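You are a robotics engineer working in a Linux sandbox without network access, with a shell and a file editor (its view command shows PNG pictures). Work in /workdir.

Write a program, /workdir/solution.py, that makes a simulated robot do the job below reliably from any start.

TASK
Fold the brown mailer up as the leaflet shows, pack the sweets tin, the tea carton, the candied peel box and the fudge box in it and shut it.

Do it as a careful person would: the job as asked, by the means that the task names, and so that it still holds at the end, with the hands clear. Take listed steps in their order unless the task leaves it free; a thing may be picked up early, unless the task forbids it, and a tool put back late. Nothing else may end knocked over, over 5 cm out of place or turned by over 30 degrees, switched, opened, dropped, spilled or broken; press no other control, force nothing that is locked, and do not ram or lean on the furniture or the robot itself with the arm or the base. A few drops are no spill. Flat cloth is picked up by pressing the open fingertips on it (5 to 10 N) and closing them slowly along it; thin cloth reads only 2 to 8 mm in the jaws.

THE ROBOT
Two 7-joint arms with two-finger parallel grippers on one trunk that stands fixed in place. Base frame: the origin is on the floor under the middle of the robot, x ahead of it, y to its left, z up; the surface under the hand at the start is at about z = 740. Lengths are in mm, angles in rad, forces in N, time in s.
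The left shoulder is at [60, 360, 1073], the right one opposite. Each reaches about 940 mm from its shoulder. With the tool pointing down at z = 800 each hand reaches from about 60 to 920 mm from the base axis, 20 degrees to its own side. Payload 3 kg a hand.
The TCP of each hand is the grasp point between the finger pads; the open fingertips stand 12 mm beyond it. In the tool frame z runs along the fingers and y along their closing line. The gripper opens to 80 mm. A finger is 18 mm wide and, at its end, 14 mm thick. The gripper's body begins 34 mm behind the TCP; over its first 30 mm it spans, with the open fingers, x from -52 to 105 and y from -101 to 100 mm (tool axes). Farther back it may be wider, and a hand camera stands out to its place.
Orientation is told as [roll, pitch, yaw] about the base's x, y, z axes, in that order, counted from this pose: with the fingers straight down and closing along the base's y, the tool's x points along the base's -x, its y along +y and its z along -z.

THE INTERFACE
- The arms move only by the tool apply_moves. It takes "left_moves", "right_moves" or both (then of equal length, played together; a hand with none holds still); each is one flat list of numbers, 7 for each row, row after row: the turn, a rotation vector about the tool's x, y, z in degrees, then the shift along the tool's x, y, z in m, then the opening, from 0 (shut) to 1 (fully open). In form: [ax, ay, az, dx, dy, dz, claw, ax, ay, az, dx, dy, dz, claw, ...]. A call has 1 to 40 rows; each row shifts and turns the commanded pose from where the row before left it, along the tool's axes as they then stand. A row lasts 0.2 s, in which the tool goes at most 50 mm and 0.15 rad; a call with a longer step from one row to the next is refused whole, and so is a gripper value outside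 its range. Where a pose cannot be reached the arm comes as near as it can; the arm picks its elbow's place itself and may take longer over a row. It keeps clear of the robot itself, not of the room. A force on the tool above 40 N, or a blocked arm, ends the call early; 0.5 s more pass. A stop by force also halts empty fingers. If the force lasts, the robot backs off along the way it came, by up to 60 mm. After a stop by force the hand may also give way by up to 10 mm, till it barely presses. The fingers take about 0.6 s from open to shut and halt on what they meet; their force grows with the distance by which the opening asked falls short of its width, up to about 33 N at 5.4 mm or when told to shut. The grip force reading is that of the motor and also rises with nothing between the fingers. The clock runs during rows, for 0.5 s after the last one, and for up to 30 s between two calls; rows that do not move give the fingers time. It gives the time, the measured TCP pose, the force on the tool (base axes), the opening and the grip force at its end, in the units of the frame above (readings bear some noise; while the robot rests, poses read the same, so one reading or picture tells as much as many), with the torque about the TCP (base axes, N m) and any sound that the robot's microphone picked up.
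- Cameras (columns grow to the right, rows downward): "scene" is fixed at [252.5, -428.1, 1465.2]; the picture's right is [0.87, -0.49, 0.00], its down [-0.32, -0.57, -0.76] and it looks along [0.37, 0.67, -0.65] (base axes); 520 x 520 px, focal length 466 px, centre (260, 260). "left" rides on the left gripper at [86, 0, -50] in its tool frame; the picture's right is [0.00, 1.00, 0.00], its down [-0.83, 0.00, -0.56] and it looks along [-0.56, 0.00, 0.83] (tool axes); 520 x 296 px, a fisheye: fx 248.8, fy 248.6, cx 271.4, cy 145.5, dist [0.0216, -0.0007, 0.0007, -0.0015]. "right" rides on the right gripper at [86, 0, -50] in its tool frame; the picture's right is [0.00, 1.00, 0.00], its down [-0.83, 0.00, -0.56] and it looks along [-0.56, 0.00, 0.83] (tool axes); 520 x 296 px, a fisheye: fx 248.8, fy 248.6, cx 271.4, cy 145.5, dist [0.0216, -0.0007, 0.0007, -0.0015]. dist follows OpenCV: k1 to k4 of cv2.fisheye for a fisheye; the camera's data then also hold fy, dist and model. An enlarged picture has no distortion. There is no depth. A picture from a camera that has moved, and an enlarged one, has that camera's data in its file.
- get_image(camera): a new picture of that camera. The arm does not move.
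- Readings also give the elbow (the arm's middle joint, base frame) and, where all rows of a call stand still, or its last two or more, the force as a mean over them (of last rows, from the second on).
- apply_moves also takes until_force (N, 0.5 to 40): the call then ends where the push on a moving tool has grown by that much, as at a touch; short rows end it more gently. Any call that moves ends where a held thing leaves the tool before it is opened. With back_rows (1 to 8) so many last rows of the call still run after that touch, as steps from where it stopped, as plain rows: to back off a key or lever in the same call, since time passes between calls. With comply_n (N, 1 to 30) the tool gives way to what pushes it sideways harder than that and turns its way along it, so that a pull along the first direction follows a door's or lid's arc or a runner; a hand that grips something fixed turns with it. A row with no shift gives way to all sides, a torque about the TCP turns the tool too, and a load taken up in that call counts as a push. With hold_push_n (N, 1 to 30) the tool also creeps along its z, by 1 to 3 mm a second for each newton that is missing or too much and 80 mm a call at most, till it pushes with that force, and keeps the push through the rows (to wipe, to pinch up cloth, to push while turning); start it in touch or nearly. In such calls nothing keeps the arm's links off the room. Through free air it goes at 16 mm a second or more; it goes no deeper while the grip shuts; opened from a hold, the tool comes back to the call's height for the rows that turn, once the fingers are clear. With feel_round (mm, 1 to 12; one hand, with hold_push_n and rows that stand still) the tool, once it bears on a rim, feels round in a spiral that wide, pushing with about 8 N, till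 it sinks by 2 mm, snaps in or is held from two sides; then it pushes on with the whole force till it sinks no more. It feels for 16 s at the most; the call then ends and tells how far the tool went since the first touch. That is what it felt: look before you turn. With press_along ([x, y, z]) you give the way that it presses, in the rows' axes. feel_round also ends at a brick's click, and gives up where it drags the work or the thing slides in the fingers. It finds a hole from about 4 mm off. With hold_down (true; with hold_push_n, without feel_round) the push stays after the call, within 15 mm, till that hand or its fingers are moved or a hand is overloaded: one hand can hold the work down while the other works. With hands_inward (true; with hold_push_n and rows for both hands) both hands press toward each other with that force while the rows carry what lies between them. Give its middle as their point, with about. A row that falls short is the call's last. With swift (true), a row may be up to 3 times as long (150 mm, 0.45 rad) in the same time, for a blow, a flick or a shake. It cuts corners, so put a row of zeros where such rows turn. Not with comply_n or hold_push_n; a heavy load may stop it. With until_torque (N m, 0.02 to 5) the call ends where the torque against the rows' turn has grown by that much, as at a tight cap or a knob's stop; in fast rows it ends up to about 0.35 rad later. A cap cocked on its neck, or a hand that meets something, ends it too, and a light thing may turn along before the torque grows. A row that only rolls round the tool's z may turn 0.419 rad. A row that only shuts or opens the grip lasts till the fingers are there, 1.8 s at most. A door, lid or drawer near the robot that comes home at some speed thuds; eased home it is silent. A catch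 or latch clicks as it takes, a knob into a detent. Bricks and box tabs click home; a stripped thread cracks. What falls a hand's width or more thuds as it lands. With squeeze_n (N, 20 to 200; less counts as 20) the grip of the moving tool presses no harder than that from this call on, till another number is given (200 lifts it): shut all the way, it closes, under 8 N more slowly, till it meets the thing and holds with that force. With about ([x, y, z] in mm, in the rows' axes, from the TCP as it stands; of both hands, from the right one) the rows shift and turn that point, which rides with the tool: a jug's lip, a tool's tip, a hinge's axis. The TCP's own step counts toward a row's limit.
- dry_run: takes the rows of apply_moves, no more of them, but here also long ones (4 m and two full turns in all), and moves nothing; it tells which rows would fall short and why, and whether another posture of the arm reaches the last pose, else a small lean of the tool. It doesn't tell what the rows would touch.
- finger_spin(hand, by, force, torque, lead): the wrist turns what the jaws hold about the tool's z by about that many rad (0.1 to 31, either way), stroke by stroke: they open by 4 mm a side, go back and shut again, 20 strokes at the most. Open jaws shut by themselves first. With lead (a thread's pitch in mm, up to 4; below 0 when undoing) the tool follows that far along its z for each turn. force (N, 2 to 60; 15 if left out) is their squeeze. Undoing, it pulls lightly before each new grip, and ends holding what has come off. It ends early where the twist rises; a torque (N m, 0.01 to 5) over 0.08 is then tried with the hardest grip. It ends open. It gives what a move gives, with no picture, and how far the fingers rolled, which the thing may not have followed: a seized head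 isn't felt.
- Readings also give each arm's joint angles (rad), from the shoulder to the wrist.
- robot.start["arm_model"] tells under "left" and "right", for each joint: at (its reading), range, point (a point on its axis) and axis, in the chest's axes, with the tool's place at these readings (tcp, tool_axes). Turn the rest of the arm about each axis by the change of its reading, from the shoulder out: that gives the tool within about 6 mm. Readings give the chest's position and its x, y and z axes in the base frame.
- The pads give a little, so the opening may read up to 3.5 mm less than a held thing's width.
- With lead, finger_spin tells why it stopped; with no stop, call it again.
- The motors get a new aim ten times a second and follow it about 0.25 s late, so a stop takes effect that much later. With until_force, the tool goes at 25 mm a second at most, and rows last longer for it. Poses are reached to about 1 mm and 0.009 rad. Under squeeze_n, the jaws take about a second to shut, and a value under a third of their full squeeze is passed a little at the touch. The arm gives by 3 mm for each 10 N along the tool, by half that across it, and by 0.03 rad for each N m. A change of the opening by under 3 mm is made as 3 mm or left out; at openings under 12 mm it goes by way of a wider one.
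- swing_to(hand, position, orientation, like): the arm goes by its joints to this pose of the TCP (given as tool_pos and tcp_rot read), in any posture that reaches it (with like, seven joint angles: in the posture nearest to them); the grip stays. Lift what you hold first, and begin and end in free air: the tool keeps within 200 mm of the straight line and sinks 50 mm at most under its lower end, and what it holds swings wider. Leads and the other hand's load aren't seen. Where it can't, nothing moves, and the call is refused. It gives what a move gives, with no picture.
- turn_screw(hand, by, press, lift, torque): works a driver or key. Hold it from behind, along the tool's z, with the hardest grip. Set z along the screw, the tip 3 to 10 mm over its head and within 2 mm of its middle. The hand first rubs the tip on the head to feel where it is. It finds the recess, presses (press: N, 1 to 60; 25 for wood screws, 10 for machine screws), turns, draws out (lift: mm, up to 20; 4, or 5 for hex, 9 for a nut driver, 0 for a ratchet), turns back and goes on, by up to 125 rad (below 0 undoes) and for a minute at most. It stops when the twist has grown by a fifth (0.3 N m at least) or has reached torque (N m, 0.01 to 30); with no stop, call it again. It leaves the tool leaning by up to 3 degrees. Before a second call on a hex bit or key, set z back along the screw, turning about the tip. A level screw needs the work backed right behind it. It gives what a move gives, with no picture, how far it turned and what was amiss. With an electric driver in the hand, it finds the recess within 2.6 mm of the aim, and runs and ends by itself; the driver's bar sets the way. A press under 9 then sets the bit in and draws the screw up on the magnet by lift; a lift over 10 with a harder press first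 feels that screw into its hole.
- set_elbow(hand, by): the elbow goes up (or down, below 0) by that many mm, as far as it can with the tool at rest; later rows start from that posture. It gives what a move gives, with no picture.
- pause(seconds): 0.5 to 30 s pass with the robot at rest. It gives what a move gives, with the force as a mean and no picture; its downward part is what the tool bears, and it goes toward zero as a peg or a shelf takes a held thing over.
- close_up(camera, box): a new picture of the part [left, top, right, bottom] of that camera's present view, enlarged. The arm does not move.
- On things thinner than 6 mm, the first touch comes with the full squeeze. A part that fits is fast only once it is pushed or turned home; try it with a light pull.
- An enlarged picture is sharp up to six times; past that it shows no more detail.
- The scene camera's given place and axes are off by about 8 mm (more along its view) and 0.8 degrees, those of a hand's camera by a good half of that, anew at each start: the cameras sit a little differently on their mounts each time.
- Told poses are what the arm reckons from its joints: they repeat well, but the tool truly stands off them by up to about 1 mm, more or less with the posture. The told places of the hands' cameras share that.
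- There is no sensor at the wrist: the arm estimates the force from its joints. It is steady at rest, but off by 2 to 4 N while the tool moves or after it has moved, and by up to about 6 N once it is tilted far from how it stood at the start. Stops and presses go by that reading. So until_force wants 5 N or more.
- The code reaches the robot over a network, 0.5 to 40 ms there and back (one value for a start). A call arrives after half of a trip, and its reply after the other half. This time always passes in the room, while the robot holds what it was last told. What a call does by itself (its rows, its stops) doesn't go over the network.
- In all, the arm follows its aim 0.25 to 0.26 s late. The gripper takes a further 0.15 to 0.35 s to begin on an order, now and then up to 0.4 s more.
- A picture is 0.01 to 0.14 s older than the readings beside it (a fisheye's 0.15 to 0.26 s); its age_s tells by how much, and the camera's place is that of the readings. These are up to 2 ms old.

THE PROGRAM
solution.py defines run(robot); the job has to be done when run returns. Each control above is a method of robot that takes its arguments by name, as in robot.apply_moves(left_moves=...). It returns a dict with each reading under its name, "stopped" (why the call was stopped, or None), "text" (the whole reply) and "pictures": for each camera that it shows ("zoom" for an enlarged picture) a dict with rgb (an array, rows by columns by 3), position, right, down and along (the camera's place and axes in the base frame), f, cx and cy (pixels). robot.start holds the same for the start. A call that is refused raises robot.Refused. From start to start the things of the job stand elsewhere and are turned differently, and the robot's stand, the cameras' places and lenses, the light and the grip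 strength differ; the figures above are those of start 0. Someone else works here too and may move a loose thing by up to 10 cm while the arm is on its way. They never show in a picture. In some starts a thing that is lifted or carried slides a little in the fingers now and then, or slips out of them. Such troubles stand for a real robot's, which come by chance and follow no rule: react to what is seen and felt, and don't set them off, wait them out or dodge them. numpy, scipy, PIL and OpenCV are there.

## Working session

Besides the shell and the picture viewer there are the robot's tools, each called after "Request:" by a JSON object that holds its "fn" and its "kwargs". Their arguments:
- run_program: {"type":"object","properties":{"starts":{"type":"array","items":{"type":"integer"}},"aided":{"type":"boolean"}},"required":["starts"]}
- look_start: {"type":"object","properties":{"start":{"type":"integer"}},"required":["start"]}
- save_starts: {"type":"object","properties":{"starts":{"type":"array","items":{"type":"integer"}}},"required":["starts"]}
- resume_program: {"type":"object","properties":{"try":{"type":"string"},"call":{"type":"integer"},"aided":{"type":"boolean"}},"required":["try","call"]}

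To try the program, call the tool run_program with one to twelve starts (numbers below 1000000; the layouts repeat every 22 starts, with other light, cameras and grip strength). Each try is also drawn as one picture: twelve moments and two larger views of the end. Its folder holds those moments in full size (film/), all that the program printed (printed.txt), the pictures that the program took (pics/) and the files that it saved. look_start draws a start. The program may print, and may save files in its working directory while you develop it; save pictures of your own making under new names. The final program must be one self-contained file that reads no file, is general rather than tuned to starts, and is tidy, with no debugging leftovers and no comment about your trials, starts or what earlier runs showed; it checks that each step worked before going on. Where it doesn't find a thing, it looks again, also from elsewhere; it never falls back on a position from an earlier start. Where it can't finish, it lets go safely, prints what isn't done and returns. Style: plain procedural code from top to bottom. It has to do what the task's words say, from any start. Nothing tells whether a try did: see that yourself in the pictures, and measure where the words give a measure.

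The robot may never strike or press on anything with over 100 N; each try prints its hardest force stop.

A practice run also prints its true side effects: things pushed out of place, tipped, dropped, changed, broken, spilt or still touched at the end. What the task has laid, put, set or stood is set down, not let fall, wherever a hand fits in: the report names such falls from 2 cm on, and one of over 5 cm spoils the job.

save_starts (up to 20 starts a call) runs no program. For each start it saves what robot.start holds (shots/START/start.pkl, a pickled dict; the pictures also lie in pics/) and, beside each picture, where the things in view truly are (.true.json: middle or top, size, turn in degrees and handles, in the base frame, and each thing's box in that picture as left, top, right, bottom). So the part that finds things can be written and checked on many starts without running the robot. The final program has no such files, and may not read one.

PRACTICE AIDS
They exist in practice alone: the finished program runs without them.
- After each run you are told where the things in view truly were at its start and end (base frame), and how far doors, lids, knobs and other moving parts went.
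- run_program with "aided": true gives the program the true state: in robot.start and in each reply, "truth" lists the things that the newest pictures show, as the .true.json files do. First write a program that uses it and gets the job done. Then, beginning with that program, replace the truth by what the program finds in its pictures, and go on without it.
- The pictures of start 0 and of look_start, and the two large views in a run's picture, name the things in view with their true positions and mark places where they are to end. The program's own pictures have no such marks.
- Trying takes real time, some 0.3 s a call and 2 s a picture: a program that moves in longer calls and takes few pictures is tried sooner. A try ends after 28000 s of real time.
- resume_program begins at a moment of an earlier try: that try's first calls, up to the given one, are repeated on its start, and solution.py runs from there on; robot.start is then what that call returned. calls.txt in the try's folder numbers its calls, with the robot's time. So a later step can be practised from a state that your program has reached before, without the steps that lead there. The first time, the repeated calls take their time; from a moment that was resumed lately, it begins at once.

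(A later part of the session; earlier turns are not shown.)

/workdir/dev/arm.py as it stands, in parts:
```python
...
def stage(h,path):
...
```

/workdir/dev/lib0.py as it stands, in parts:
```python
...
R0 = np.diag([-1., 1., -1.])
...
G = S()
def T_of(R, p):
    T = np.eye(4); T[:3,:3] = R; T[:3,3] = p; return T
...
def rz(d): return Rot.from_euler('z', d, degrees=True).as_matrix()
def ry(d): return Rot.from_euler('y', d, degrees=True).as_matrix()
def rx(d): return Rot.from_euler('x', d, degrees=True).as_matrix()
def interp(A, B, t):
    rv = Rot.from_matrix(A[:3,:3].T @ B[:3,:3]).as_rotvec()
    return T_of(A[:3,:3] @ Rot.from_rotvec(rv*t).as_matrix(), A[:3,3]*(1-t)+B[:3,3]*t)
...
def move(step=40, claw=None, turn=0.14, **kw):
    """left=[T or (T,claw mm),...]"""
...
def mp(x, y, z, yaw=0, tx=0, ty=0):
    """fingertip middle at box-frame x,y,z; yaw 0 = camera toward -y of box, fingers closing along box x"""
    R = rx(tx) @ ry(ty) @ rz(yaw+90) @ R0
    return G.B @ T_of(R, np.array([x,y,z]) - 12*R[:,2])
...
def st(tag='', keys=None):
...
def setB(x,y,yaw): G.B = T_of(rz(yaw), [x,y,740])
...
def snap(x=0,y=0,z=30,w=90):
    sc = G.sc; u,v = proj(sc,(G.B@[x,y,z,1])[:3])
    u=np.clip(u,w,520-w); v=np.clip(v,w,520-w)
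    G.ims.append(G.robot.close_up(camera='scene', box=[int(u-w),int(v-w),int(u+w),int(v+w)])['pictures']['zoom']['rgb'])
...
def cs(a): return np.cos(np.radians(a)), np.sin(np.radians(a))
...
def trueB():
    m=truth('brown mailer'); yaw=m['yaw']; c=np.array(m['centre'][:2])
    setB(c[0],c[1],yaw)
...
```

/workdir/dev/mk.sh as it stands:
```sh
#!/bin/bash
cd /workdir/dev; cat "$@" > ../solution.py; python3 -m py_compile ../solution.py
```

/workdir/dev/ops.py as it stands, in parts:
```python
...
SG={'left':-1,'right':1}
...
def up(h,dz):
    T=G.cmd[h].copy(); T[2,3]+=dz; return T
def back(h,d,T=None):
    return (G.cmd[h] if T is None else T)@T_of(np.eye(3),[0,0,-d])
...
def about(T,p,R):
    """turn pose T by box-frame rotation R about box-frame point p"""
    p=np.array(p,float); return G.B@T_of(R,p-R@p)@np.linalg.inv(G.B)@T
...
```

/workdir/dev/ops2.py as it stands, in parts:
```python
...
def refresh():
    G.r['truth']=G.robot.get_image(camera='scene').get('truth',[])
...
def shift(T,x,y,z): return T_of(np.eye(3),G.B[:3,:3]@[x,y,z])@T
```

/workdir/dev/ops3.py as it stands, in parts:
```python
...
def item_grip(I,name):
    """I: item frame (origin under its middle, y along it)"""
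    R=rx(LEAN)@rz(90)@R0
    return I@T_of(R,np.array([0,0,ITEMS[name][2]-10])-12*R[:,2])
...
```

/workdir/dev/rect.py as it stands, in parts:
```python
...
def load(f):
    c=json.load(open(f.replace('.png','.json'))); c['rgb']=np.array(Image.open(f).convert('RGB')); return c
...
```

```bash
cd /workdir; grep -h -E "^\[(15|45|90|top|hold|betop|be40|fetop|th20|th45|th75|128|145|150|155|160)\]" runs/05[4-9]_start4/printed.txt runs/060_start4/printed.txt | cut -c1-200 | head -30; tail -9 runs/066_start4/calls.txt; python3 - <<'EOF'
import pickle,numpy as np
np.set_printoptions(precision=2,suppress=True)
M=pickle.load(open('shots/4/start.pkl','rb'))['arm_model']
for h in M:
  if h in('left','right'):
    for k,v in M[h].items(): print(h,k,np.array(v).tolist())
EOF
```

```text
[fetop] t=117.4 |l [-64.6 -74.9  22.5] F[ 0  2 -1] o80.0/0 |r [199.3   1.8   3.2] F[ 1 -1 13] o80.0/0 lfe=143 fw=75 rfe=-1 rbe=-1 bw=69 M[0. 3. 2.] -90/0
[be40] t=138.4 |l [-199.7    0.6    2.8] F[-2 -1 13] o80.0/0 |r [99.3  3.7 44.4] F[ 1  1 -3] o80.0/0 rbe=42 rfe=-1 lbe=75 bw=84 fw=74 M[0. 1. 2.] -90/0
[betop] t=142.1 |l [-199.7    0.7    2.8] F[-1 -2 13] o79.7/0 |r [24.3 11.4 48.3] F[ 0  0 -2] o80.0/0 rbe=130 bw=70 fw=74 l=0 lbe=75 lfe=82 M[0. 1. 2.] -90/0
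[fetop] t=155.7 |l [-199.7    0.9    2.8] F[-1  0 13] o79.7/0 |r [ 64.6 -75.6  22. ] F[ 0  1 -1] o80.0/0 rfe=143 fw=75 lfe=82 lbe=75 rbe=75 bw=70 M[0. 3. 2.] -89/0
[145] t=21.8 |l [-25.7  22.1   5.9] F[-1  5 10] o80.0/0 |r [ 36.7 -28.   29.7] F[ 1 -2  6] o0.0/19 fw=138 rfe=-6 lfe=-6 M[-0.3  4.   1. ] -93/0
[150] t=22.7 |l [-25.7  22.1   5.9] F[-1  5 10] o80.0/0 |r [ 36.8 -25.7  27.2] F[ 3 -3 10] o0.0/20 fw=142 rfe=-13 lfe=-13 M[-0.3  4.   1. ] -93/0
[155] t=23.6 |l [-25.7  22.1   5.9] F[-1  5 10] o80.0/0 |r [ 36.7 -23.8  24.9] F[ 4 -5 12] o0.0/20 fw=145 rfe=-22 lfe=-22 M[-0.3  4.   1. ] -93/0
[160] t=24.5 |l [-25.8  21.9   5.9] F[-2  5 10] o80.0/0 |r [ 36.7 -22.6  23.1] F[ 5 -5 18] o0.0/19 fw=148 rfe=-30 lfe=-30 M[-0.3  4.   1. ] -93/0
[th20] t=82.5 |l [-29.2 284.1  59.3] F[-1  2  0] o0.0/20 |r [199.6   0.4   3.2] F[ 1 -4 13] o80.0/0 rfe=-31 l=2 bw=19 fw=90 M[-1. -3.  1.] -89/0
[th45] t=85.0 |l [-29.3 230.8 148.1] F[0 1 1] o0.0/20 |r [199.4   0.7   3.3] F[ 0 -3 12] o80.0/0 tf=2 rfe=-31 l=8 bw=38 fw=90 M[-1. -3.  2.] -89/0
[th75] t=87.9 |l [-29.6 128.1 206.9] F[ 0  2 -1] o0.0/20 |r [199.4   0.6   3.1] F[ 0 -2 11] o80.0/0 riw=0 tf=4 row=-1 l=12 rfe=-31 bw=64 fw=90 M[-1. -3.  2.] -89/0
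[128] t=90.4 |l [-30.1 -56.7 157.8] F[-1  0  2] o0.0/20 |r [199.5   0.6   3.2] F[-2 -1 11] o80.0/0 tf=2 l=8 rfe=-31 bw=121 fw=90 M[-1. -3.  2.] -89/0
[top] t=93.2 |l [-30.5   0.6  54.8] F[0 2 4] o0.0/20 |r [199.5   0.6   3.2] F[-1 -1 11] o80.0/0 l=6 bw=137 fw=90 rbe=-2 lbe=-2 rfe=-31 M[-1. -4.  2.] -89/0
[be40] t=111.3 |l [-100.2    3.3   44.1] F[-1  2 -2] o80.0/1 |r [200.    2.4   3.2] F[-1 -1 11] o80.0/0 lbe=40 low=0 lwt=1 lfe=-34 rbe=-1 bw=86 fw=90 M[-1. -1.  2.] -88/0
[betop] t=114.2 |l [-24.6  11.7  47.9] F[0 0 0] o80.0/0 |r [200.    2.4   3.2] F[-2 -1 11] o80.0/0 lbe=134 bw=68 fw=90 l=1 rbe=-1 rfe=-31 M[-1. -1.  2.] -88/0
[fetop] t=131.4 |l [-65.2 -71.5  21.9] F[-1  3  0] o80.0/0 |r [200.4   3.1   3.3] F[-1 -1 11] o80.0/0 lfe=152 fw=84 rbe=-1 rfe=-31 bw=68 M[1.1 8.  2. ] -91/0
[be40] t=151.9 |l [-199.6    1.1    2.7] F[-2  0 13] o80.0/0 |r [100.2   2.4  44.6] F[ 1  3 -2] o80.0/0 rbe=43 rfe=-31 lfe=87 bw=89 fw=82 M[1.1 7.  2. ] -91/0
[betop] t=154.8 |l [-199.6    1.2    2.7] F[-2 -1 13] o80.0/0 |r [23.9 10.8 48.1] F[ 0 -1 -2] o80.0/0 rbe=129 fw=82 bw=69 lfe=87 rfe=-31 M[1.1 7.  2. ] -91/0
[fetop] t=169.6 |l [-199.5    1.6    2.7] F[-1  0 12] o80.0/0 |r [ 64.9 -71.9  22.6] F[ 0  0 -1] o80.0/0 rfe=149 fw=85 lfe=87 lbe=76 rbe=73 bw=68 M[ 1.2 10.   2. ] -91/0
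291 391.7 s apply_moves
292 392.8 s apply_moves
293 392.8 s get_image
294 400.7 s swing_to
295 400.7 s get_image
296 402.4 s apply_moves
297 404.2 s apply_moves
298 411.7 s apply_moves
299 412.8 s apply_moves
left at [-0.26477, -0.81489, 0.00367, 2.79183, 0.00454, 1.16588, -0.2625]
left range [[-2.86234, 2.86234], [-1.72788, 1.72788], [-2.86234, 2.86234], [0.10472, 3.03687], [-2.86234, 2.86234], [-0.57596, 3.12414], [-3.64774, 2.07694]]
left point [[60.0, 360.0, 0.0], [60.0, 360.0, 0.0], [-161.9, 299.8, 216.8], [-107.2, 314.3, 276.8], [264.9, 414.4, 200.9], [264.9, 414.4, 200.9], [349.8, 437.2, 93.8]]
left axis [[0.0, 0.0, -1.0], [-0.2617, 0.9652, 0.0], [0.7023, 0.1904, -0.6859], [-0.2592, 0.9658, 0.0027], [-0.887, -0.2392, 0.395], [-0.2609, 0.9654, -0.0014], [0.0007, 0.0016, 1.0]]
left slides [False, False, False, False, False, False, False]
left tcp [349.7, 437.0, -6.2]
left tool_axes [[-1.0, -0.0014, 0.0007], [-0.0014, 1.0, -0.0016], [-0.0007, -0.0016, -1.0]]
right at [0.59481, 0.1419, 0.08116, 1.91096, -0.01326, 1.08909, 0.68103]
right range [[-2.86234, 2.86234], [-1.72788, 1.72788], [-2.86234, 2.86234], [0.10472, 3.03687], [-2.86234, 2.86234], [-0.57596, 3.12414], [-3.64774, 2.07694]]
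right point [[60.0, -360.0, 0.0], [60.0, -360.0, 0.0], [97.0, -335.0, 312.8], [160.7, -283.8, 301.2], [455.4, -46.3, 196.4], [455.4, -46.3, 196.4], [523.8, 9.1, 89.4]]
right axis [[0.0, 0.0, 1.0], [-0.5603, 0.8283, 0.0], [0.1171, 0.0792, 0.9899], [-0.625, 0.7805, 0.0115], [0.6884, 0.5581, -0.4632], [-0.6298, 0.7767, -0.0003], [0.0003, -0.0001, -1.0]]
right slides [False, False, False, False, False, False, False]
right tcp [523.8, 9.1, -10.6]
right tool_axes [[-1.0, -0.0004, -0.0003], [-0.0004, 1.0, -0.0001], [0.0003, -0.0001, -1.0]]
```

```bash
cd /workdir; cat > dev/ops4.py <<'EOF'
def cgrip(h,dz=0,x=-15,lean=8,be=0):
    T=mp(SG[h]*x,60.3,212+dz,SG[h]*90,0,SG[h]*lean)
    return about(T,[0,60.3,179.5+dz],rx(be))
def hold_tuck(h,extra=(),**k):
    p=[back(h,70,cgrip(h,**k)),cgrip(h,**k)]; stage(h,p+list(extra))
    move(**{h:p},claw=50,step=30)
    move(**{h:[p[1]]*2},claw=0)
    move(**{h:cgrip(h,-2.5,**k)}); st('held')
def wing_path(h,top=165):
    s=SG[h]; W=lambda x,pad,w: (mp(s*x,pad+w/2,135,s*90,0,s*60),w)
    def P(al):
        c,sn=cs(al); r=np.interp(al,(90,120),(43,48))
        return W(82+r*c+1.5*sn+4.5,60-r*sn+1.5*c+np.interp(al,(75,105),(14,0)),55)
    def Q(th,gap=0):
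        c,sn=cs(180-th); w=1.5+23.5*sn/c+1.5/c
        return W(63,61.5-w,w+gap)
    return [W(190,100,55),W(130,90,55)],[P(a) for a in range(0,121,15)],[Q(130,6),Q(145,1),Q(155),Q(top),Q(top),Q(top)],[Q(130,10),P(120),P(100),P(80),W(150,25,55)]
def wing(h,top=165):
    p=wing_path(h,top); stage(h,sum(p,[]))
    move(**{h:p[0]},step=30); st('w0')
    move(**{h:p[1][:4]},step=10); refresh(); st('w45'); snap(0,30,130,100)
    move(**{h:p[1][4:]},step=10); refresh(); st('w120'); snap(0,30,130,100)
    move(**{h:p[2]},step=8); refresh(); st('wtop')
    G.r=G.robot.pause(seconds=4)
    move(**{h:p[3]},step=15); refresh(); st('wrel'); snap(0,30,130,100)
def release(h,w=50):
    move(**{h:[G.cmd[h]]*2},claw=w)
    move(**{h:back(h,70)},step=35)
EOF
cat > dev/f9.py <<'EOF'
def main(robot):
    refresh(); trueB(); st('start'); name='tea carton'; h='left'; G.claw['left']=0
    slot=lambda z,ty=7,x=-34,y=3: item_grip(G.B@T_of(ry(ty),[x,y,z]),name)
    move(left=[slot(85),slot(41)],step=25); move(left=slot(26.5),step=6); st('low')
    move(left=[slot(26.5)]*2,claw=51); move(left=[slot(90),slot(150,0,-60,-50),slot(300,0,-60,-50)],step=30); refresh(); trueB(); st('out')
    hold_tuck('left')
    wing('right')
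    move(right=shift(G.cmd['right'],60,0,100))
    release('left'); move(left=shift(G.cmd['left'],-200,0,0)); refresh(); st('free')
EOF
sh dev/mk.sh lib0.py ops.py ops2.py ops3.py ops4.py arm.py f9.py
```

```text
(no output)
```

Request:
{"fn": "resume_program", "kwargs": {"try": "066_start4", "call": 298, "aided": true}}

```text
start 4: the program ran to its end; ended at 450 s after 30 calls; force stops 1, the hardest at 40 N; side effects: none; picture: runs/067_start4/film.png
truly, at the start (base frame, mm): brown mailer middle [512.0, 138.0, 741.0], turned -94.0 degrees; sweets tin middle [727.0, 327.0, 750.0], turned 27.0 degrees; brown mailer inside top [516.0, 138.0, 743.0], turned -94.0 degrees; tea carton middle [656.0, 502.0, 750.0], turned -172.0 degrees; candied peel box middle [506.0, 443.0, 749.0], turned -76.0 degrees; fudge box middle [786.0, 435.0, 750.0], turned 158.0 degrees; brown mailer right outer wall middle [504.0, 13.0, 741.0], turned to -0.0 degrees (shut 90.0, open 0.0); brown mailer right wall top middle [502.0, -21.0, 741.0], turned to 0.0 degrees (shut 90.0, open 0.0); brown mailer right inner wall middle [500.0, -56.0, 741.0], turned to 0.0 degrees (shut 90.0, open 0.0); brown mailer right back ear middle [594.0, 16.0, 741.0], turned to 0.0 degrees (shut 90.0, open 0.0); brown mailer right front ear middle [416.0, 28.0, 741.0], turned to -0.0 degrees (shut 90.0, open 0.0); brown mailer back wall middle [603.0, 132.0, 741.0], turned to -0.0 degrees (shut 90.0, open 0.0); holder side middle [521.0, -185.0, 766.0], turned -90.0 degrees; holder side middle [567.0, -185.0, 766.0], turned -90.0 degrees; holder side middle [475.0, -185.0, 766.0], turned -90.0 degrees; brown mailer right lid wing middle [685.0, 22.0, 741.0], turned to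 0.0 degrees (shut 90.0, open 0.0)
truly, at the end (base frame, mm): brown mailer middle [502.0, 129.0, 741.0], turned -92.0 degrees; sweets tin middle [507.0, 162.0, 753.0], turned 178.0 degrees; brown mailer inside top [506.0, 129.0, 743.0], turned -92.0 degrees; tea carton middle [646.0, 503.0, 750.0], turned -173.0 degrees; candied peel box middle [504.0, 94.0, 752.0], turned 178.0 degrees; fudge box middle [504.0, 94.0, 772.0], turned 178.0 degrees; brown mailer right lid wing middle [535.0, 47.0, 863.0], turned to 95.0 degrees (shut 90.0, open 0.0); brown mailer left lid wing middle [566.0, 231.0, 863.0], turned to 0.3 degrees (shut 90.0, open 0.0); brown mailer tuck flap middle [562.0, 126.0, 947.0], turned to 0.5 degrees (shut 90.0, open 0.0); brown mailer right wall top middle [499.0, 39.0, 805.0], turned to 80.2 degrees (shut 90.0, open 0.0); holder side middle [567.0, -185.0, 766.0], turned -90.0 degrees; holder side middle [521.0, -185.0, 766.0], turned -90.0 degrees; holder side middle [475.0, -185.0, 766.0], turned -90.0 degrees; brown mailer right back ear middle [531.0, 37.0, 772.0], turned to 89.5 degrees (shut 90.0, open 0.0); brown mailer right outer wall middle [498.0, 35.0, 773.0], turned to 89.6 degrees (shut 90.0, open 0.0); brown mailer lid middle [562.0, 126.0, 862.0], turned to -0.7 degrees (shut 90.0, open 0.0)
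truly, parts that move: brown mailer right outer wall turns from 90 (shut) to 0 (open) degrees: -0 at the start, -0 to 89.6 on the way, 89.6 at the end; brown mailer right wall top turns from 90 (shut) to 0 (open) degrees: 0 at the start, 0 to 80.2 on the way, 80.2 at the end; brown mailer right inner wall turns from 90 (shut) to 0 (open) degrees: 0 at the start, 0 to 99.1 on the way, 99.1 at the end; brown mailer right back ear turns from 90 (shut) to 0 (open) degrees: 0 at the start, 0 to 89.5 on the way, 89.5 at the end; brown mailer right front ear turns from 90 (shut) to 0 (open) degrees: -0 at the start, -0 to -0 on the way, -0 at the end; brown mailer back wall turns from 90 (shut) to 0 (open) degrees: -0 at the start, -0 to 90.1 on the way, 90.1 at the end; brown mailer right lid wing turns from 90 (shut) to 0 (open) degrees: 0 at the start, 0 to 168.5 on the way, 95 at the end; brown mailer left lid wing turns from 90 (shut) to 0 (open) degrees: 0.4 at the start, -0.3 to 0.4 on the way, 0.3 at the end
[start] t=411.3 |l [-41.    5.3  95. ] F[0 3 0] o0.0/20 |r [212.7 -53.4 220.1] F[-1  0  0] o30.4/0 lwt=80 l=1 liw=100 low=90 bw=89 fw=89 tf=1 rwt=80 riw=99 M[0. 0. 1.] -92/0
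[low] t=413.6 |l [-32.5   3.2  36.2] F[1 3 1] o0.0/20 |r [212.7 -53.5 220.3] F[-1  0 -1] o30.4/0 liw=100 lwt=80 low=90 fw=89 bw=89 l=1 riw=99 rwt=80 row=90 M[0. 0. 1.] -92/0
[out] t=417.8 |r [212.6 -53.2 220.2] F[-1  0  0] o30.4/0 tf=1 rwt=80 l=1 row=90 riw=99 rbe=90 bw=89 M[0. 0. 1.] -92/0
  swing left cost 0.1 cpu 0.1 t 2.8 dq 0.06 err [ 0.2 -0.1 -0.4] 
[held] t=424.8 |l [ 14.8  61.  212.8] F[0 2 7] o2.6/25 |r [212.6 -53.4 220.3] F[-1  0  2] o30.4/0 rwt=80 bw=90 lwt=80 rbe=90 riw=99 row=90 M[0. 0. 1.] -92/0
  swing right cost 0.2 cpu 0.2 t 4.3 dq 0.01 err [-0.   0.5  0.2] 
[w0] t=430.8 |l [ 14.8  61.  212.8] F[1 2 6] o2.6/25 |r [130.5 117.4 135.2] F[ 1  1 -4] o55.4/0 tf=1 rbe=90 rwt=80 row=90 riw=99 bw=90 lwt=80 M[0. 0. 1.] -92/0
[w45] t=432.9 |l [ 14.9  60.6 212.8] F[0 1 7] o2.6/25 |r [118.3  72.7 135.5] F[ 1  3 -5] o54.7/0 rlw=44 rwt=80 rbe=90 row=90 riw=99 bw=90 lwt=80 M[0. 0. 1.] -92/0
[w120] t=435.4 |l [ 14.8  61.1 212.7] F[1 3 6] o2.6/25 |r [ 63.2  44.6 134.8] F[ 3  0 -4] o55.4/1 rlw=120 tf=1 l=-1 rwt=80 rbe=90 riw=99 row=90 bw=90 fw=89 M[0. 0. 1.] -92/0
STOPPED stopped in row 6 (right hand): the held thing left the tool; the commanded pose is now the measured one ['stopped in row 6 (right hand): the held thing left the tool; the commanded pose is now the measured one']
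[wtop] t=437.3 |l [ 15.3  60.3 212.7] F[0 1 0] o2.6/25 |r [ 63.1  56.6 135.5] F[ 2  0 -5] o7.7/3 rlw=168 l=-1 rwt=80 rbe=90 riw=99 row=90 bw=90 fw=89 M[ 0. -1.  2.] -92/0
[wrel] t=444.3 |l [ 15.3  60.4 212.7] F[0 2 0] o2.6/25 |r [149.6  52.8 135.2] F[-1  0 -4] o54.7/0 tf=0 rlw=95 l=-1 rwt=80 rbe=90 row=90 riw=99 bw=90 M[0. 0. 2.] -92/0
[free] t=450.3 rlw=95 tf=0 rwt=80 rbe=90 row=90 l=-1 bw=90 M[0. 0. 1.] -92/0
```

```bash
cd /workdir; tail -4 runs/067_start4/calls.txt; cat > dev/f10.py <<'EOF'
def twist_tuck(h,top=92):
    g=lambda be,dz=-2.5: cgrip(h,dz,be=be)
    move(**{h:[g(b) for b in (15,30,45)]},step=20,turn=0.12); refresh(); st('t45')
    move(**{h:[g(b) for b in (60,75,top)]},step=20,turn=0.12); refresh(); st('ttop'); snap(0,0,130,120)
    G.r=G.robot.pause(seconds=4)
    move(**{h:[g(75),g(55,0)]},step=20,turn=0.12); refresh(); st('tback')
    release(h,40); refresh(); st('trel'); snap(0,0,130,120)
def main(robot):
    refresh(); trueB(); st('start')
    hold_tuck('right',[cgrip('right',be=b) for b in (30,60,92)]+[back('right',70,cgrip('right',be=55))])
    wing('left')
    move(left=shift(G.cmd['left'],-60,0,100)); refresh(); st('free')
    twist_tuck('right')
EOF
sh dev/mk.sh lib0.py ops.py ops2.py ops3.py ops4.py arm.py f10.py; grep -c . runs/067_start4/calls.txt
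```

```text
325 447.1 s apply_moves
326 448.0 s apply_moves
327 450.3 s apply_moves
328 450.3 s get_image
328
```

Request:
{"fn": "resume_program", "kwargs": {"try": "067_start4", "call": 328, "aided": true}}

```text
start 4: the program ran to its end; ended at 491 s after 33 calls; force stops 0; side effects: none; picture: runs/068_start4/film.png
truly, at the start (base frame, mm): brown mailer middle [512.0, 138.0, 741.0], turned -94.0 degrees; sweets tin middle [727.0, 327.0, 750.0], turned 27.0 degrees; brown mailer inside top [516.0, 138.0, 743.0], turned -94.0 degrees; tea carton middle [656.0, 502.0, 750.0], turned -172.0 degrees; candied peel box middle [506.0, 443.0, 749.0], turned -76.0 degrees; fudge box middle [786.0, 435.0, 750.0], turned 158.0 degrees; brown mailer right outer wall middle [504.0, 13.0, 741.0], turned to -0.0 degrees (shut 90.0, open 0.0); brown mailer right wall top middle [502.0, -21.0, 741.0], turned to 0.0 degrees (shut 90.0, open 0.0); brown mailer right inner wall middle [500.0, -56.0, 741.0], turned to 0.0 degrees (shut 90.0, open 0.0); brown mailer right back ear middle [594.0, 16.0, 741.0], turned to 0.0 degrees (shut 90.0, open 0.0); brown mailer right front ear middle [416.0, 28.0, 741.0], turned to -0.0 degrees (shut 90.0, open 0.0); brown mailer back wall middle [603.0, 132.0, 741.0], turned to -0.0 degrees (shut 90.0, open 0.0); holder side middle [521.0, -185.0, 766.0], turned -90.0 degrees; holder side middle [567.0, -185.0, 766.0], turned -90.0 degrees; holder side middle [475.0, -185.0, 766.0], turned -90.0 degrees; brown mailer right lid wing middle [685.0, 22.0, 741.0], turned to 0.0 degrees (shut 90.0, open 0.0)
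truly, at the end (base frame, mm): brown mailer middle [505.0, 127.0, 741.0], turned -92.0 degrees; sweets tin middle [510.0, 160.0, 753.0], turned 178.0 degrees; brown mailer inside top [509.0, 127.0, 743.0], turned -92.0 degrees; tea carton middle [646.0, 503.0, 750.0], turned -173.0 degrees; candied peel box middle [507.0, 93.0, 752.0], turned 178.0 degrees; fudge box middle [507.0, 93.0, 772.0], turned 178.0 degrees; brown mailer tuck flap middle [540.0, 126.0, 936.0], turned to 51.2 degrees (shut 90.0, open 0.0); brown mailer lid middle [563.0, 125.0, 862.0], turned to 1.6 degrees (shut 90.0, open 0.0); brown mailer left lid wing middle [544.0, 206.0, 862.0], turned to 93.4 degrees (shut 90.0, open 0.0); brown mailer right lid wing middle [537.0, 46.0, 862.0], turned to 95.0 degrees (shut 90.0, open 0.0); brown mailer left wall top middle [509.0, 217.0, 805.0], turned to 79.6 degrees (shut 90.0, open 0.0); brown mailer right wall top middle [502.0, 37.0, 805.0], turned to 80.2 degrees (shut 90.0, open 0.0); brown mailer front wall middle [446.0, 130.0, 773.0], turned to 89.5 degrees (shut 90.0, open 0.0); brown mailer left inner wall middle [509.0, 214.0, 775.0], turned to 99.6 degrees (shut 90.0, open 0.0); brown mailer left front ear middle [476.0, 219.0, 772.0], turned to 89.5 degrees (shut 90.0, open 0.0); brown mailer right inner wall middle [502.0, 41.0, 775.0], turned to 99.1 degrees (shut 90.0, open 0.0)
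truly, parts that move: brown mailer right outer wall turns from 90 (shut) to 0 (open) degrees: -0 at the start, -0 to 89.6 on the way, 89.6 at the end; brown mailer right wall top turns from 90 (shut) to 0 (open) degrees: 0 at the start, 0 to 80.2 on the way, 80.2 at the end; brown mailer right inner wall turns from 90 (shut) to 0 (open) degrees: 0 at the start, 0 to 99.1 on the way, 99.1 at the end; brown mailer right back ear turns from 90 (shut) to 0 (open) degrees: 0 at the start, 0 to 0 on the way, 0 at the end; brown mailer right front ear turns from 90 (shut) to 0 (open) degrees: -0 at the start, -0 to -0 on the way, -0 at the end; brown mailer back wall turns from 90 (shut) to 0 (open) degrees: -0 at the start, -0 to 90.1 on the way, 89.6 at the end; brown mailer right lid wing turns from 90 (shut) to 0 (open) degrees: 0 at the start, 0 to 168.5 on the way, 95 at the end; brown mailer left wall top turns from 90 (shut) to 0 (open) degrees: 79.6 at the start, 79.6 to 79.6 on the way, 79.6 at the end
[start] t=450.3 rlw=95 tf=0 rwt=80 row=90 l=-1 lwt=80 low=90 M[0. 0. 1.] -92/0
  swing right cost 0.2 cpu 0.3 t 3.7 dq 0.02 err [0.2 0.4 0.7] 
[held] t=458.1 |r [-15.   60.5 211.9] F[-1 -1  3] o2.6/25 rlw=95 lwt=80 bw=90 rwt=80 liw=100 low=90 fw=89 row=90 M[0. 0. 1.] -92/0
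  swing left cost 0.2 cpu 0.2 t 3.1 dq 0.03 err [ 0.4 -0.6  0.1] 
[w0] t=463.7 |l [-130.   117.3  134.9] F[2 0 0] o55.0/0 |r [-15.   60.5 211.9] F[-1 -1  4] o2.6/25 rlw=95 lwt=80 low=90 liw=100 bw=90 rwt=80 fw=89 row=90 M[0. 0. 1.] -92/0
[w45] t=465.8 |l [-119.3   72.1  135.2] F[ 0  1 -1] o55.0/0 |r [-15.   60.1 211.9] F[ 0 -2  4] o2.6/25 llw=42 l=-0 lwt=80 low=90 liw=100 rlw=95 bw=90 rwt=80 fw=89 row=90 M[1. 0. 1.] -92/0
[w120] t=468.3 |l [-64.3  45.1 135.5] F[ 1 -1  0] o55.0/0 |r [-14.9  60.7 211.9] F[ 0 -2  5] o2.6/25 llw=119 tf=1 l=-1 lwt=80 liw=100 low=90 bw=90 lfe=90 rlw=95 fw=89 rwt=80 M[1. 0. 1.] -92/0
[wtop] t=470.1 |l [-63.7  56.  135.3] F[ 1 -2  0] o10.2/1 |r [-14.9  60.8 211.8] F[-1  0  4] o2.6/25 tf=2 llw=163 l=-2 lwt=80 liw=100 low=90 bw=90 rlw=95 lfe=90 fw=90 rwt=80 M[ 1.1 -2.   1. ] -92/0
[wrel] t=477.1 |l [-149.6   52.7  135.8] F[ 1  1 -1] o54.7/0 |r [-14.9  60.4 211.9] F[ 0 -1  4] o2.6/25 tf=1 llw=93 l=-1 lwt=80 low=90 rlw=95 liw=100 lfe=90 bw=90 rwt=80 riw=99 fw=89 M[ 1.1 -2.   1. ] -92/0
   NOTE ['the left wrist leant on something, up to 14 N']
[free] t=478.2 |r [-14.8  60.2 211.9] F[0 0 3] o2.6/25 tf=1 l=-1 llw=93 rlw=95 lwt=80 bw=90 rwt=80 liw=100 low=90 riw=99 fw=90 M[ 1.1 -2.   1. ] -92/0
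   NOTE ['the left wrist leant on something, up to 18 N']
[t45] t=480.5 |r [-15.3  35.5 202.9] F[ 2 -1  3] o2.6/25 tf=44 l=1 llw=93 rlw=95 lwt=80 rwt=80 bw=90 liw=100 low=90 fw=90 lfe=90 M[0. 0. 2.] -92/0
   NOTE ['the left wrist leant on something, up to 12 N']
[ttop] t=482.9 |r [-14.9  26.9 177.8] F[4 2 2] o2.6/25 tf=90 l=2 llw=93 rlw=95 lwt=80 bw=90 rwt=80 liw=100 fw=90 low=90 lfe=90 M[0.9 3.  1. ] -92/0
   NOTE ['the left wrist leant on something, up to 13 N']
[tback] t=489.1 |r [-14.3  32.7 197.9] F[ 1  2 -4] o2.6/25 tf=54 l=2 llw=93 rlw=95 lwt=80 rwt=80 bw=90 liw=100 fw=90 low=90 riw=99 M[1.9 3.1 1. ] -92/0
   NOTE ['the left wrist leant on something, up to 12 N']
   NOTE ['the left wrist leant on something, up to 22 N']
[trel] t=491.3 tf=51 l=2 llw=93 rlw=95 lwt=80 rwt=80 fw=90 liw=100 riw=99 bw=90 low=90 M[1.9 3.1 1. ] -92/0
```

```bash
cd /workdir; tail -2 runs/068_start4/calls.txt; cat >> dev/ops4.py <<'EOF'
def straddle(h,la,be,d,l,gap=0):
    c,s=cs(la); e=np.array([-s,c]); n=np.array([-c,-s]); cb,sb=cs(be); Hh=np.array([60,64.5])+115*e
    Cf=Hh+d*(cb*e+sb*n)+1.5*(sb*e-cb*n); Cr=Hh-l*e-(1.5+gap)*n; v=Cr-Cf; m=(Cf+Cr)/2
    return mp(0,m[0],m[1],SG[h]*90,np.degrees(np.arctan2(v[1],v[0]))),np.linalg.norm(v)
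def shut_path(h):
    def cap(be):
        c,s=cs(be); pad=60-57*s+7; w=64-pad
        return mp(0,pad+w/2,181+57*c,SG[h]*90),w
    def rear(y,z,tx,w):
        c,s=cs(tx); return mp(0,y-w/2*c,z-w/2*s,SG[h]*90,tx),w
    S=lambda *a: straddle(h,*a)
    def top(la,l,tx,w):
        c,s=cs(la); return rear(60-(115-l)*s+1.5*c,64.5+(115-l)*c+1.5*s,tx,w)
    return [(up_(cap(45)[0],50),cap(45)[1]),cap(45)],[cap(b) for b in (60,75,90)]+[S(0,102,46,9,2),S(0,112,40,14,0)],[S(10,112,40,18),S(25,112,38,25),S(40,112,36,31)],[S(52,112,34,35),S(60,112,32,38)],[S(66,112,30,40),S(70,110,27,40)],[top(74,38,18,55),top(80,32,10,70),top(86,25,3,80),top(90,22,0,80),top(91.5,22,0,80)]
def up_(T,z): return shift(T,0,0,z)
def shut(h):
    p=shut_path(h); stage(h,sum(p,[]))
    move(**{h:p[0]},step=30); st('c0')
    for i,q in enumerate(p[1:]):
        move(**{h:q},step=8,turn=0.08); refresh(); st(f'c{i+1}'); snap(0,0,90,100)
    move(**{h:up(h,80)},step=25); G.r=G.robot.pause(seconds=5); refresh(); st('done'); snap(0,0,40,70)
EOF
cat > dev/f11.py <<'EOF'
def main(robot):
    refresh(); trueB(); st('start')
    move(left=shift(G.cmd['left'],30,-20,30))
    move(right=shift(G.cmd['right'],0,0,70))
    shut('right')
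EOF
sh dev/mk.sh lib0.py ops.py ops2.py ops3.py ops4.py arm.py f11.py
```

```text
360 491.3 s get_image
361 491.3 s close_up
```

Request:
{"fn": "resume_program", "kwargs": {"try": "068_start4", "call": 361, "aided": true}}

```text
start 4: the program ran to its end; ended at 515 s after 25 calls; force stops 0; side effects: gift box lid is still touched; gift box flap is still touched; picture: runs/069_start4/film.png
truly, at the start (base frame, mm): brown mailer middle [512.0, 138.0, 741.0], turned -94.0 degrees; sweets tin middle [727.0, 327.0, 750.0], turned 27.0 degrees; brown mailer inside top [516.0, 138.0, 743.0], turned -94.0 degrees; tea carton middle [656.0, 502.0, 750.0], turned -172.0 degrees; candied peel box middle [506.0, 443.0, 749.0], turned -76.0 degrees; fudge box middle [786.0, 435.0, 750.0], turned 158.0 degrees; brown mailer right outer wall middle [504.0, 13.0, 741.0], turned to -0.0 degrees (shut 90.0, open 0.0); brown mailer right wall top middle [502.0, -21.0, 741.0], turned to 0.0 degrees (shut 90.0, open 0.0); brown mailer right inner wall middle [500.0, -56.0, 741.0], turned to 0.0 degrees (shut 90.0, open 0.0); brown mailer right back ear middle [594.0, 16.0, 741.0], turned to 0.0 degrees (shut 90.0, open 0.0); brown mailer right front ear middle [416.0, 28.0, 741.0], turned to -0.0 degrees (shut 90.0, open 0.0); brown mailer back wall middle [603.0, 132.0, 741.0], turned to -0.0 degrees (shut 90.0, open 0.0); holder side middle [521.0, -185.0, 766.0], turned -90.0 degrees; holder side middle [567.0, -185.0, 766.0], turned -90.0 degrees; holder side middle [475.0, -185.0, 766.0], turned -90.0 degrees; brown mailer right lid wing middle [685.0, 22.0, 741.0], turned to 0.0 degrees (shut 90.0, open 0.0)
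truly, at the end (base frame, mm): brown mailer middle [499.0, 128.0, 741.0], turned -92.0 degrees; sweets tin middle [502.0, 161.0, 753.0], turned 179.0 degrees; brown mailer inside top [503.0, 128.0, 743.0], turned -92.0 degrees; tea carton middle [646.0, 503.0, 750.0], turned -173.0 degrees; candied peel box middle [501.0, 93.0, 752.0], turned 179.0 degrees; fudge box middle [501.0, 93.0, 772.0], turned 179.0 degrees; brown mailer tuck flap middle [445.0, 129.0, 878.0], turned to 50.6 degrees (shut 90.0, open 0.0); brown mailer lid middle [514.0, 127.0, 843.0], turned to 46.2 degrees (shut 90.0, open 0.0); brown mailer front wall middle [441.0, 129.0, 773.0], turned to 90.8 degrees (shut 90.0, open 0.0); brown mailer left lid wing middle [501.0, 208.0, 827.0], turned to 93.2 degrees (shut 90.0, open 0.0); brown mailer right lid wing middle [496.0, 48.0, 827.0], turned to 94.8 degrees (shut 90.0, open 0.0); brown mailer left wall top middle [502.0, 218.0, 805.0], turned to 79.7 degrees (shut 90.0, open 0.0); brown mailer right wall top middle [497.0, 38.0, 805.0], turned to 80.3 degrees (shut 90.0, open 0.0); brown mailer right inner wall middle [497.0, 41.0, 775.0], turned to 99.0 degrees (shut 90.0, open 0.0); brown mailer left outer wall middle [502.0, 221.0, 773.0], turned to 89.7 degrees (shut 90.0, open 0.0); brown mailer right outer wall middle [496.0, 34.0, 773.0], turned to 89.6 degrees (shut 90.0, open 0.0)
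truly, parts that move: brown mailer right outer wall turns from 90 (shut) to 0 (open) degrees: -0 at the start, -0 to 89.6 on the way, 89.6 at the end; brown mailer right wall top turns from 90 (shut) to 0 (open) degrees: 0 at the start, 0 to 80.3 on the way, 80.3 at the end; brown mailer right inner wall turns from 90 (shut) to 0 (open) degrees: 0 at the start, 0 to 99.1 on the way, 99 at the end; brown mailer right back ear turns from 90 (shut) to 0 (open) degrees: 0 at the start, 0 to 0 on the way, 0 at the end; brown mailer right front ear turns from 90 (shut) to 0 (open) degrees: -0 at the start, -0 to -0 on the way, -0 at the end; brown mailer back wall turns from 90 (shut) to 0 (open) degrees: -0 at the start, -0 to 91.2 on the way, 91.2 at the end; brown mailer right lid wing turns from 90 (shut) to 0 (open) degrees: 0 at the start, 0 to 95 on the way, 94.8 at the end; brown mailer left lid wing turns from 90 (shut) to 0 (open) degrees: 0.3 at the start, 0.3 to 163.3 on the way, 93.2 at the end
[start] t=491.3 tf=51 l=2 llw=93 rlw=95 lwt=80 rwt=80 fw=90 liw=100 lfe=90 riw=99 M[0. 0. 1.] -92/0
   NOTE ['the left wrist leant on something, up to 11 N']
  swing right cost 0.1 cpu 0.3 t 2.6 dq 0.01 err [ 0.4 -0.2 -0. ] 
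[c0] t=496.9 |r [  0.3  45.4 222.5] F[-1  1  2] o36.8/0 tf=51 l=2 rlw=95 llw=93 lwt=80 rwt=80 bw=90 liw=100 riw=99 low=90 M[0. 0. 1.] -92/0
[c1] t=499.2 |r [ -0.3  41.6 167.3] F[-1  0  4] o39.0/0 tf=109 l=1 llw=93 rlw=95 bw=90 lwt=80 rwt=80 liw=100 riw=99 fw=90 M[0. 0. 1.] -92/0
[c2] t=501.9 |r [ -0.2 -12.6 127.3] F[-1  1  3] o39.7/2 tf=112 l=37 rlw=95 llw=93 fw=90 lwt=80 rwt=80 bw=91 liw=100 riw=99 M[0. 0. 1.] -92/0
[c3] t=504.1 |r [ -0.1 -25.9  98.2] F[ 1 -1  3] o42.2/3 tf=104 l=60 fw=90 rlw=95 llw=93 lwt=80 rwt=80 lfe=90 liw=100 riw=99 M[-0.2  6.   1. ] -92/0
[c4] t=506.2 |r [ -0.4 -27.2  95.3] F[ 4  2 23] o44.5/7 tf=101 l=61 fw=87 llw=93 rlw=95 lwt=80 rwt=80 lfe=90 liw=100 riw=99 M[-0.2  6.   1. ] -92/0
[c5] t=508.3 |r [ -0.4 -70.9  68.9] F[ 2  2 11] o80.0/1 tf=48 fw=91 l=86 lfe=90 llw=93 rlw=95 lwt=80 rwt=80 liw=100 riw=99 M[-0.8 -5.   1. ] -92/0
[done] t=515.1 |r [ -0.3 -72.9 143.5] F[-1 -1 -2] o80.0/0 tf=51 l=46 fw=91 llw=93 rlw=95 lwt=80 rwt=80 lfe=90 liw=100 riw=99 M[-0.8 -6.   1. ] -92/0
```

View /workdir/runs/069_start4/sheet.png

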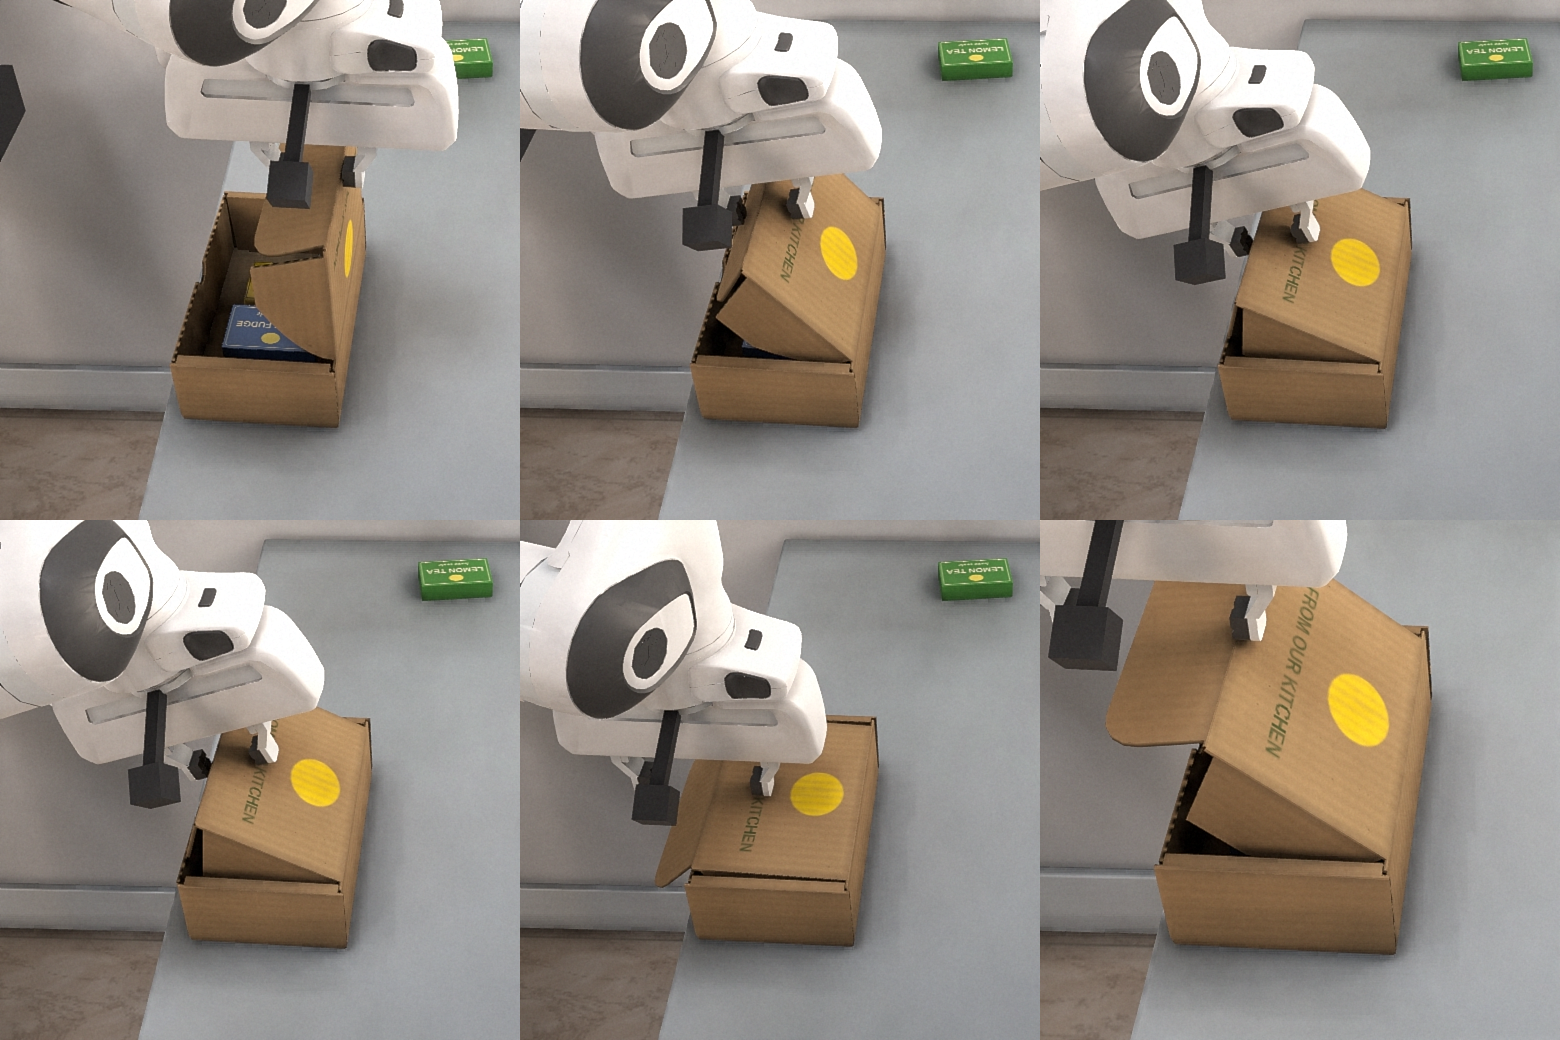

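```bash
cd /workdir; tail -26 runs/069_start4/calls.txt | tr '\n' ';'
```

```text
361 491.3 s close_up;362 491.4 s get_image;363 491.4 s get_image;364 492.3 s apply_moves;365 493.2 s apply_moves;366 495.8 s swing_to;367 496.9 s apply_moves;368 499.2 s apply_moves;369 499.2 s get_image;370 499.2 s close_up;371 501.9 s apply_moves;372 501.9 s get_image;373 502.0 s close_up;374 504.1 s apply_moves;375 504.1 s get_image;376 504.1 s close_up;377 506.2 s apply_moves;378 506.2 s get_image;379 506.2 s close_up;380 508.3 s apply_moves;381 508.3 s get_image;382 508.3 s close_up;383 509.6 s apply_moves;384 515.1 s pause;385 515.1 s get_image;386 515.1 s close_up;
```

```bash
cd /workdir; cat > dev/f12.py <<'EOF'
def stop_pose(h,y,z=35,x=70):
    R=rz(SG[h]*135)@rx(35)@rz(90)@R0
    return G.B@T_of(R,np.array([SG[h]*x,y,z])-12*R[:,2])
def main(robot):
    setB(505,127,-92); h='right'; H='left'
    p=shut_path(h); G.cmd[h]=p[2][-1][0]; G.claw[h]=p[2][-1][1]/80
    q=[stop_pose(H,110,150,130),stop_pose(H,95),stop_pose(H,75)]
    move(left=shift(G.cmd[H],20,0,60)); stage(H,q)
    move(left=q[:2],claw=0,step=30); move(left=q[2],step=5); refresh(); st('stop'); snap(0,0,90,100)
    S=lambda *a: straddle(h,*a)
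    p[3]=[S(52,114,34,35),S(60,114,32,38)]
    for i,q in enumerate(p[3:]):
        move(**{h:q},step=8,turn=0.08); refresh(); st(f'c{i+3}'); snap(0,0,90,100)
    move(right=up(h,100),left=[stop_pose(H,100),stop_pose(H,110,150,130)],step=25); refresh(); st('free'); G.r=G.robot.pause(seconds=10); refresh(); st('done'); snap(0,0,40,70)
EOF
sh dev/mk.sh lib0.py ops.py ops2.py ops3.py ops4.py arm.py f12.py
```

```text
(no output)
```

Request:
{"fn": "resume_program", "kwargs": {"try": "069_start4", "call": 373, "aided": true}}

```text
start 4: the program crashed; ended at 510 s after 7 calls; force stops 0; side effects: gift box lid is still touched; gift box flap is still touched; picture: runs/070_start4/film.png
truly, at the start (base frame, mm): brown mailer middle [512.0, 138.0, 741.0], turned -94.0 degrees; sweets tin middle [727.0, 327.0, 750.0], turned 27.0 degrees; brown mailer inside top [516.0, 138.0, 743.0], turned -94.0 degrees; tea carton middle [656.0, 502.0, 750.0], turned -172.0 degrees; candied peel box middle [506.0, 443.0, 749.0], turned -76.0 degrees; fudge box middle [786.0, 435.0, 750.0], turned 158.0 degrees; brown mailer right outer wall middle [504.0, 13.0, 741.0], turned to -0.0 degrees (shut 90.0, open 0.0); brown mailer right wall top middle [502.0, -21.0, 741.0], turned to 0.0 degrees (shut 90.0, open 0.0); brown mailer right inner wall middle [500.0, -56.0, 741.0], turned to 0.0 degrees (shut 90.0, open 0.0); brown mailer right back ear middle [594.0, 16.0, 741.0], turned to 0.0 degrees (shut 90.0, open 0.0); brown mailer right front ear middle [416.0, 28.0, 741.0], turned to -0.0 degrees (shut 90.0, open 0.0); brown mailer back wall middle [603.0, 132.0, 741.0], turned to -0.0 degrees (shut 90.0, open 0.0); holder side middle [521.0, -185.0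, 766.0], turned -90.0 degrees; holder side middle [567.0, -185.0, 766.0], turned -90.0 degrees; holder side middle [475.0, -185.0, 766.0], turned -90.0 degrees; brown mailer right lid wing middle [685.0, 22.0, 741.0], turned to 0.0 degrees (shut 90.0, open 0.0)
truly, at the end (base frame, mm): brown mailer middle [505.0, 127.0, 741.0], turned -92.0 degrees; candied peel box middle [507.0, 93.0, 752.0], turned 178.0 degrees; fudge box middle [507.0, 93.0, 772.0], turned 178.0 degrees; brown mailer tuck flap middle [477.0, 128.0, 869.0], turned to 112.4 degrees (shut 90.0, open 0.0); brown mailer lid middle [527.0, 126.0, 849.0], turned to 37.9 degrees (shut 90.0, open 0.0); brown mailer back wall middle [564.0, 125.0, 773.0], turned to 91.2 degrees (shut 90.0, open 0.0); brown mailer left outer wall middle [509.0, 221.0, 773.0], turned to 89.7 degrees (shut 90.0, open 0.0); brown mailer left wall top middle [509.0, 217.0, 805.0], turned to 79.6 degrees (shut 90.0, open 0.0); brown mailer left lid wing middle [512.0, 208.0, 835.0], turned to 93.3 degrees (shut 90.0, open 0.0); brown mailer right lid wing middle [505.0, 47.0, 835.0], turned to 95.0 degrees (shut 90.0, open 0.0); brown mailer front wall middle [446.0, 130.0, 773.0], turned to 89.5 degrees (shut 90.0, open 0.0); brown mailer right wall top middle [502.0, 37.0, 805.0], turned to 80.2 degrees (shut 90.0, open 0.0); brown mailer right inner wall middle [502.0, 41.0, 775.0], turned to 99.0 degrees (shut 90.0, open 0.0); brown mailer right outer wall middle [501.0, 34.0, 773.0], turned to 89.6 degrees (shut 90.0, open 0.0); holder side middle [475.0, -185.0, 766.0], turned -90.0 degrees; holder side middle [521.0, -185.0, 766.0], turned -90.0 degrees
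truly, parts that move: brown mailer right outer wall turns from 90 (shut) to 0 (open) degrees: -0 at the start, -0 to 89.6 on the way, 89.6 at the end; brown mailer right wall top turns from 90 (shut) to 0 (open) degrees: 0 at the start, 0 to 80.2 on the way, 80.2 at the end; brown mailer right inner wall turns from 90 (shut) to 0 (open) degrees: 0 at the start, 0 to 99.1 on the way, 99 at the end; brown mailer right back ear turns from 90 (shut) to 0 (open) degrees: 0 at the start, 0 to 0 on the way, 0 at the end; brown mailer right front ear turns from 90 (shut) to 0 (open) degrees: -0 at the start, -0 to -0 on the way, -0 at the end; brown mailer back wall turns from 90 (shut) to 0 (open) degrees: -0 at the start, -0 to 91.2 on the way, 91.2 at the end; brown mailer right lid wing turns from 90 (shut) to 0 (open) degrees: 0 at the start, 0 to 95 on the way, 95 at the end; brown mailer tuck flap turns from 90 (shut) to 0 (open) degrees: 51.2 at the start, 51.2 to 112.6 on the way, 112.4 at the end
  swing left cost 0.1 cpu 0.1 t 2.0 dq 0.08 err [ 0.2  0.1 -0.5] 
[stop] t=509.5 |l [-69.7  75.6  35.1] F[1 1 0] o0.0/19 |r [ -0.1 -13.2 126.7] F[-1  1  3] o39.7/3 tf=112 l=38 bw=91 liw=100 low=90 lwt=80 llw=93 rlw=95 fw=90 lfe=90 M[0. 0. 1.] -92/0
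Traceback (most recent call last):
  File "solution.py", line 115, in run
    try: main(robot)
         ~~~~^^^^^^^
  File "solution.py", line 763, in main
    p[3]=[S(52,114,34,35),S(60,114,32,38)]
    ~^^^
TypeError: 'tuple' object does not support item assignment
```

```bash
cd /workdir; sed -i 's/p=shut_path(h); G.cmd/p=list(shut_path(h)); G.cmd/' dev/f12.py; sh dev/mk.sh lib0.py ops.py ops2.py ops3.py ops4.py arm.py f12.py
```

```text
(no output)
```

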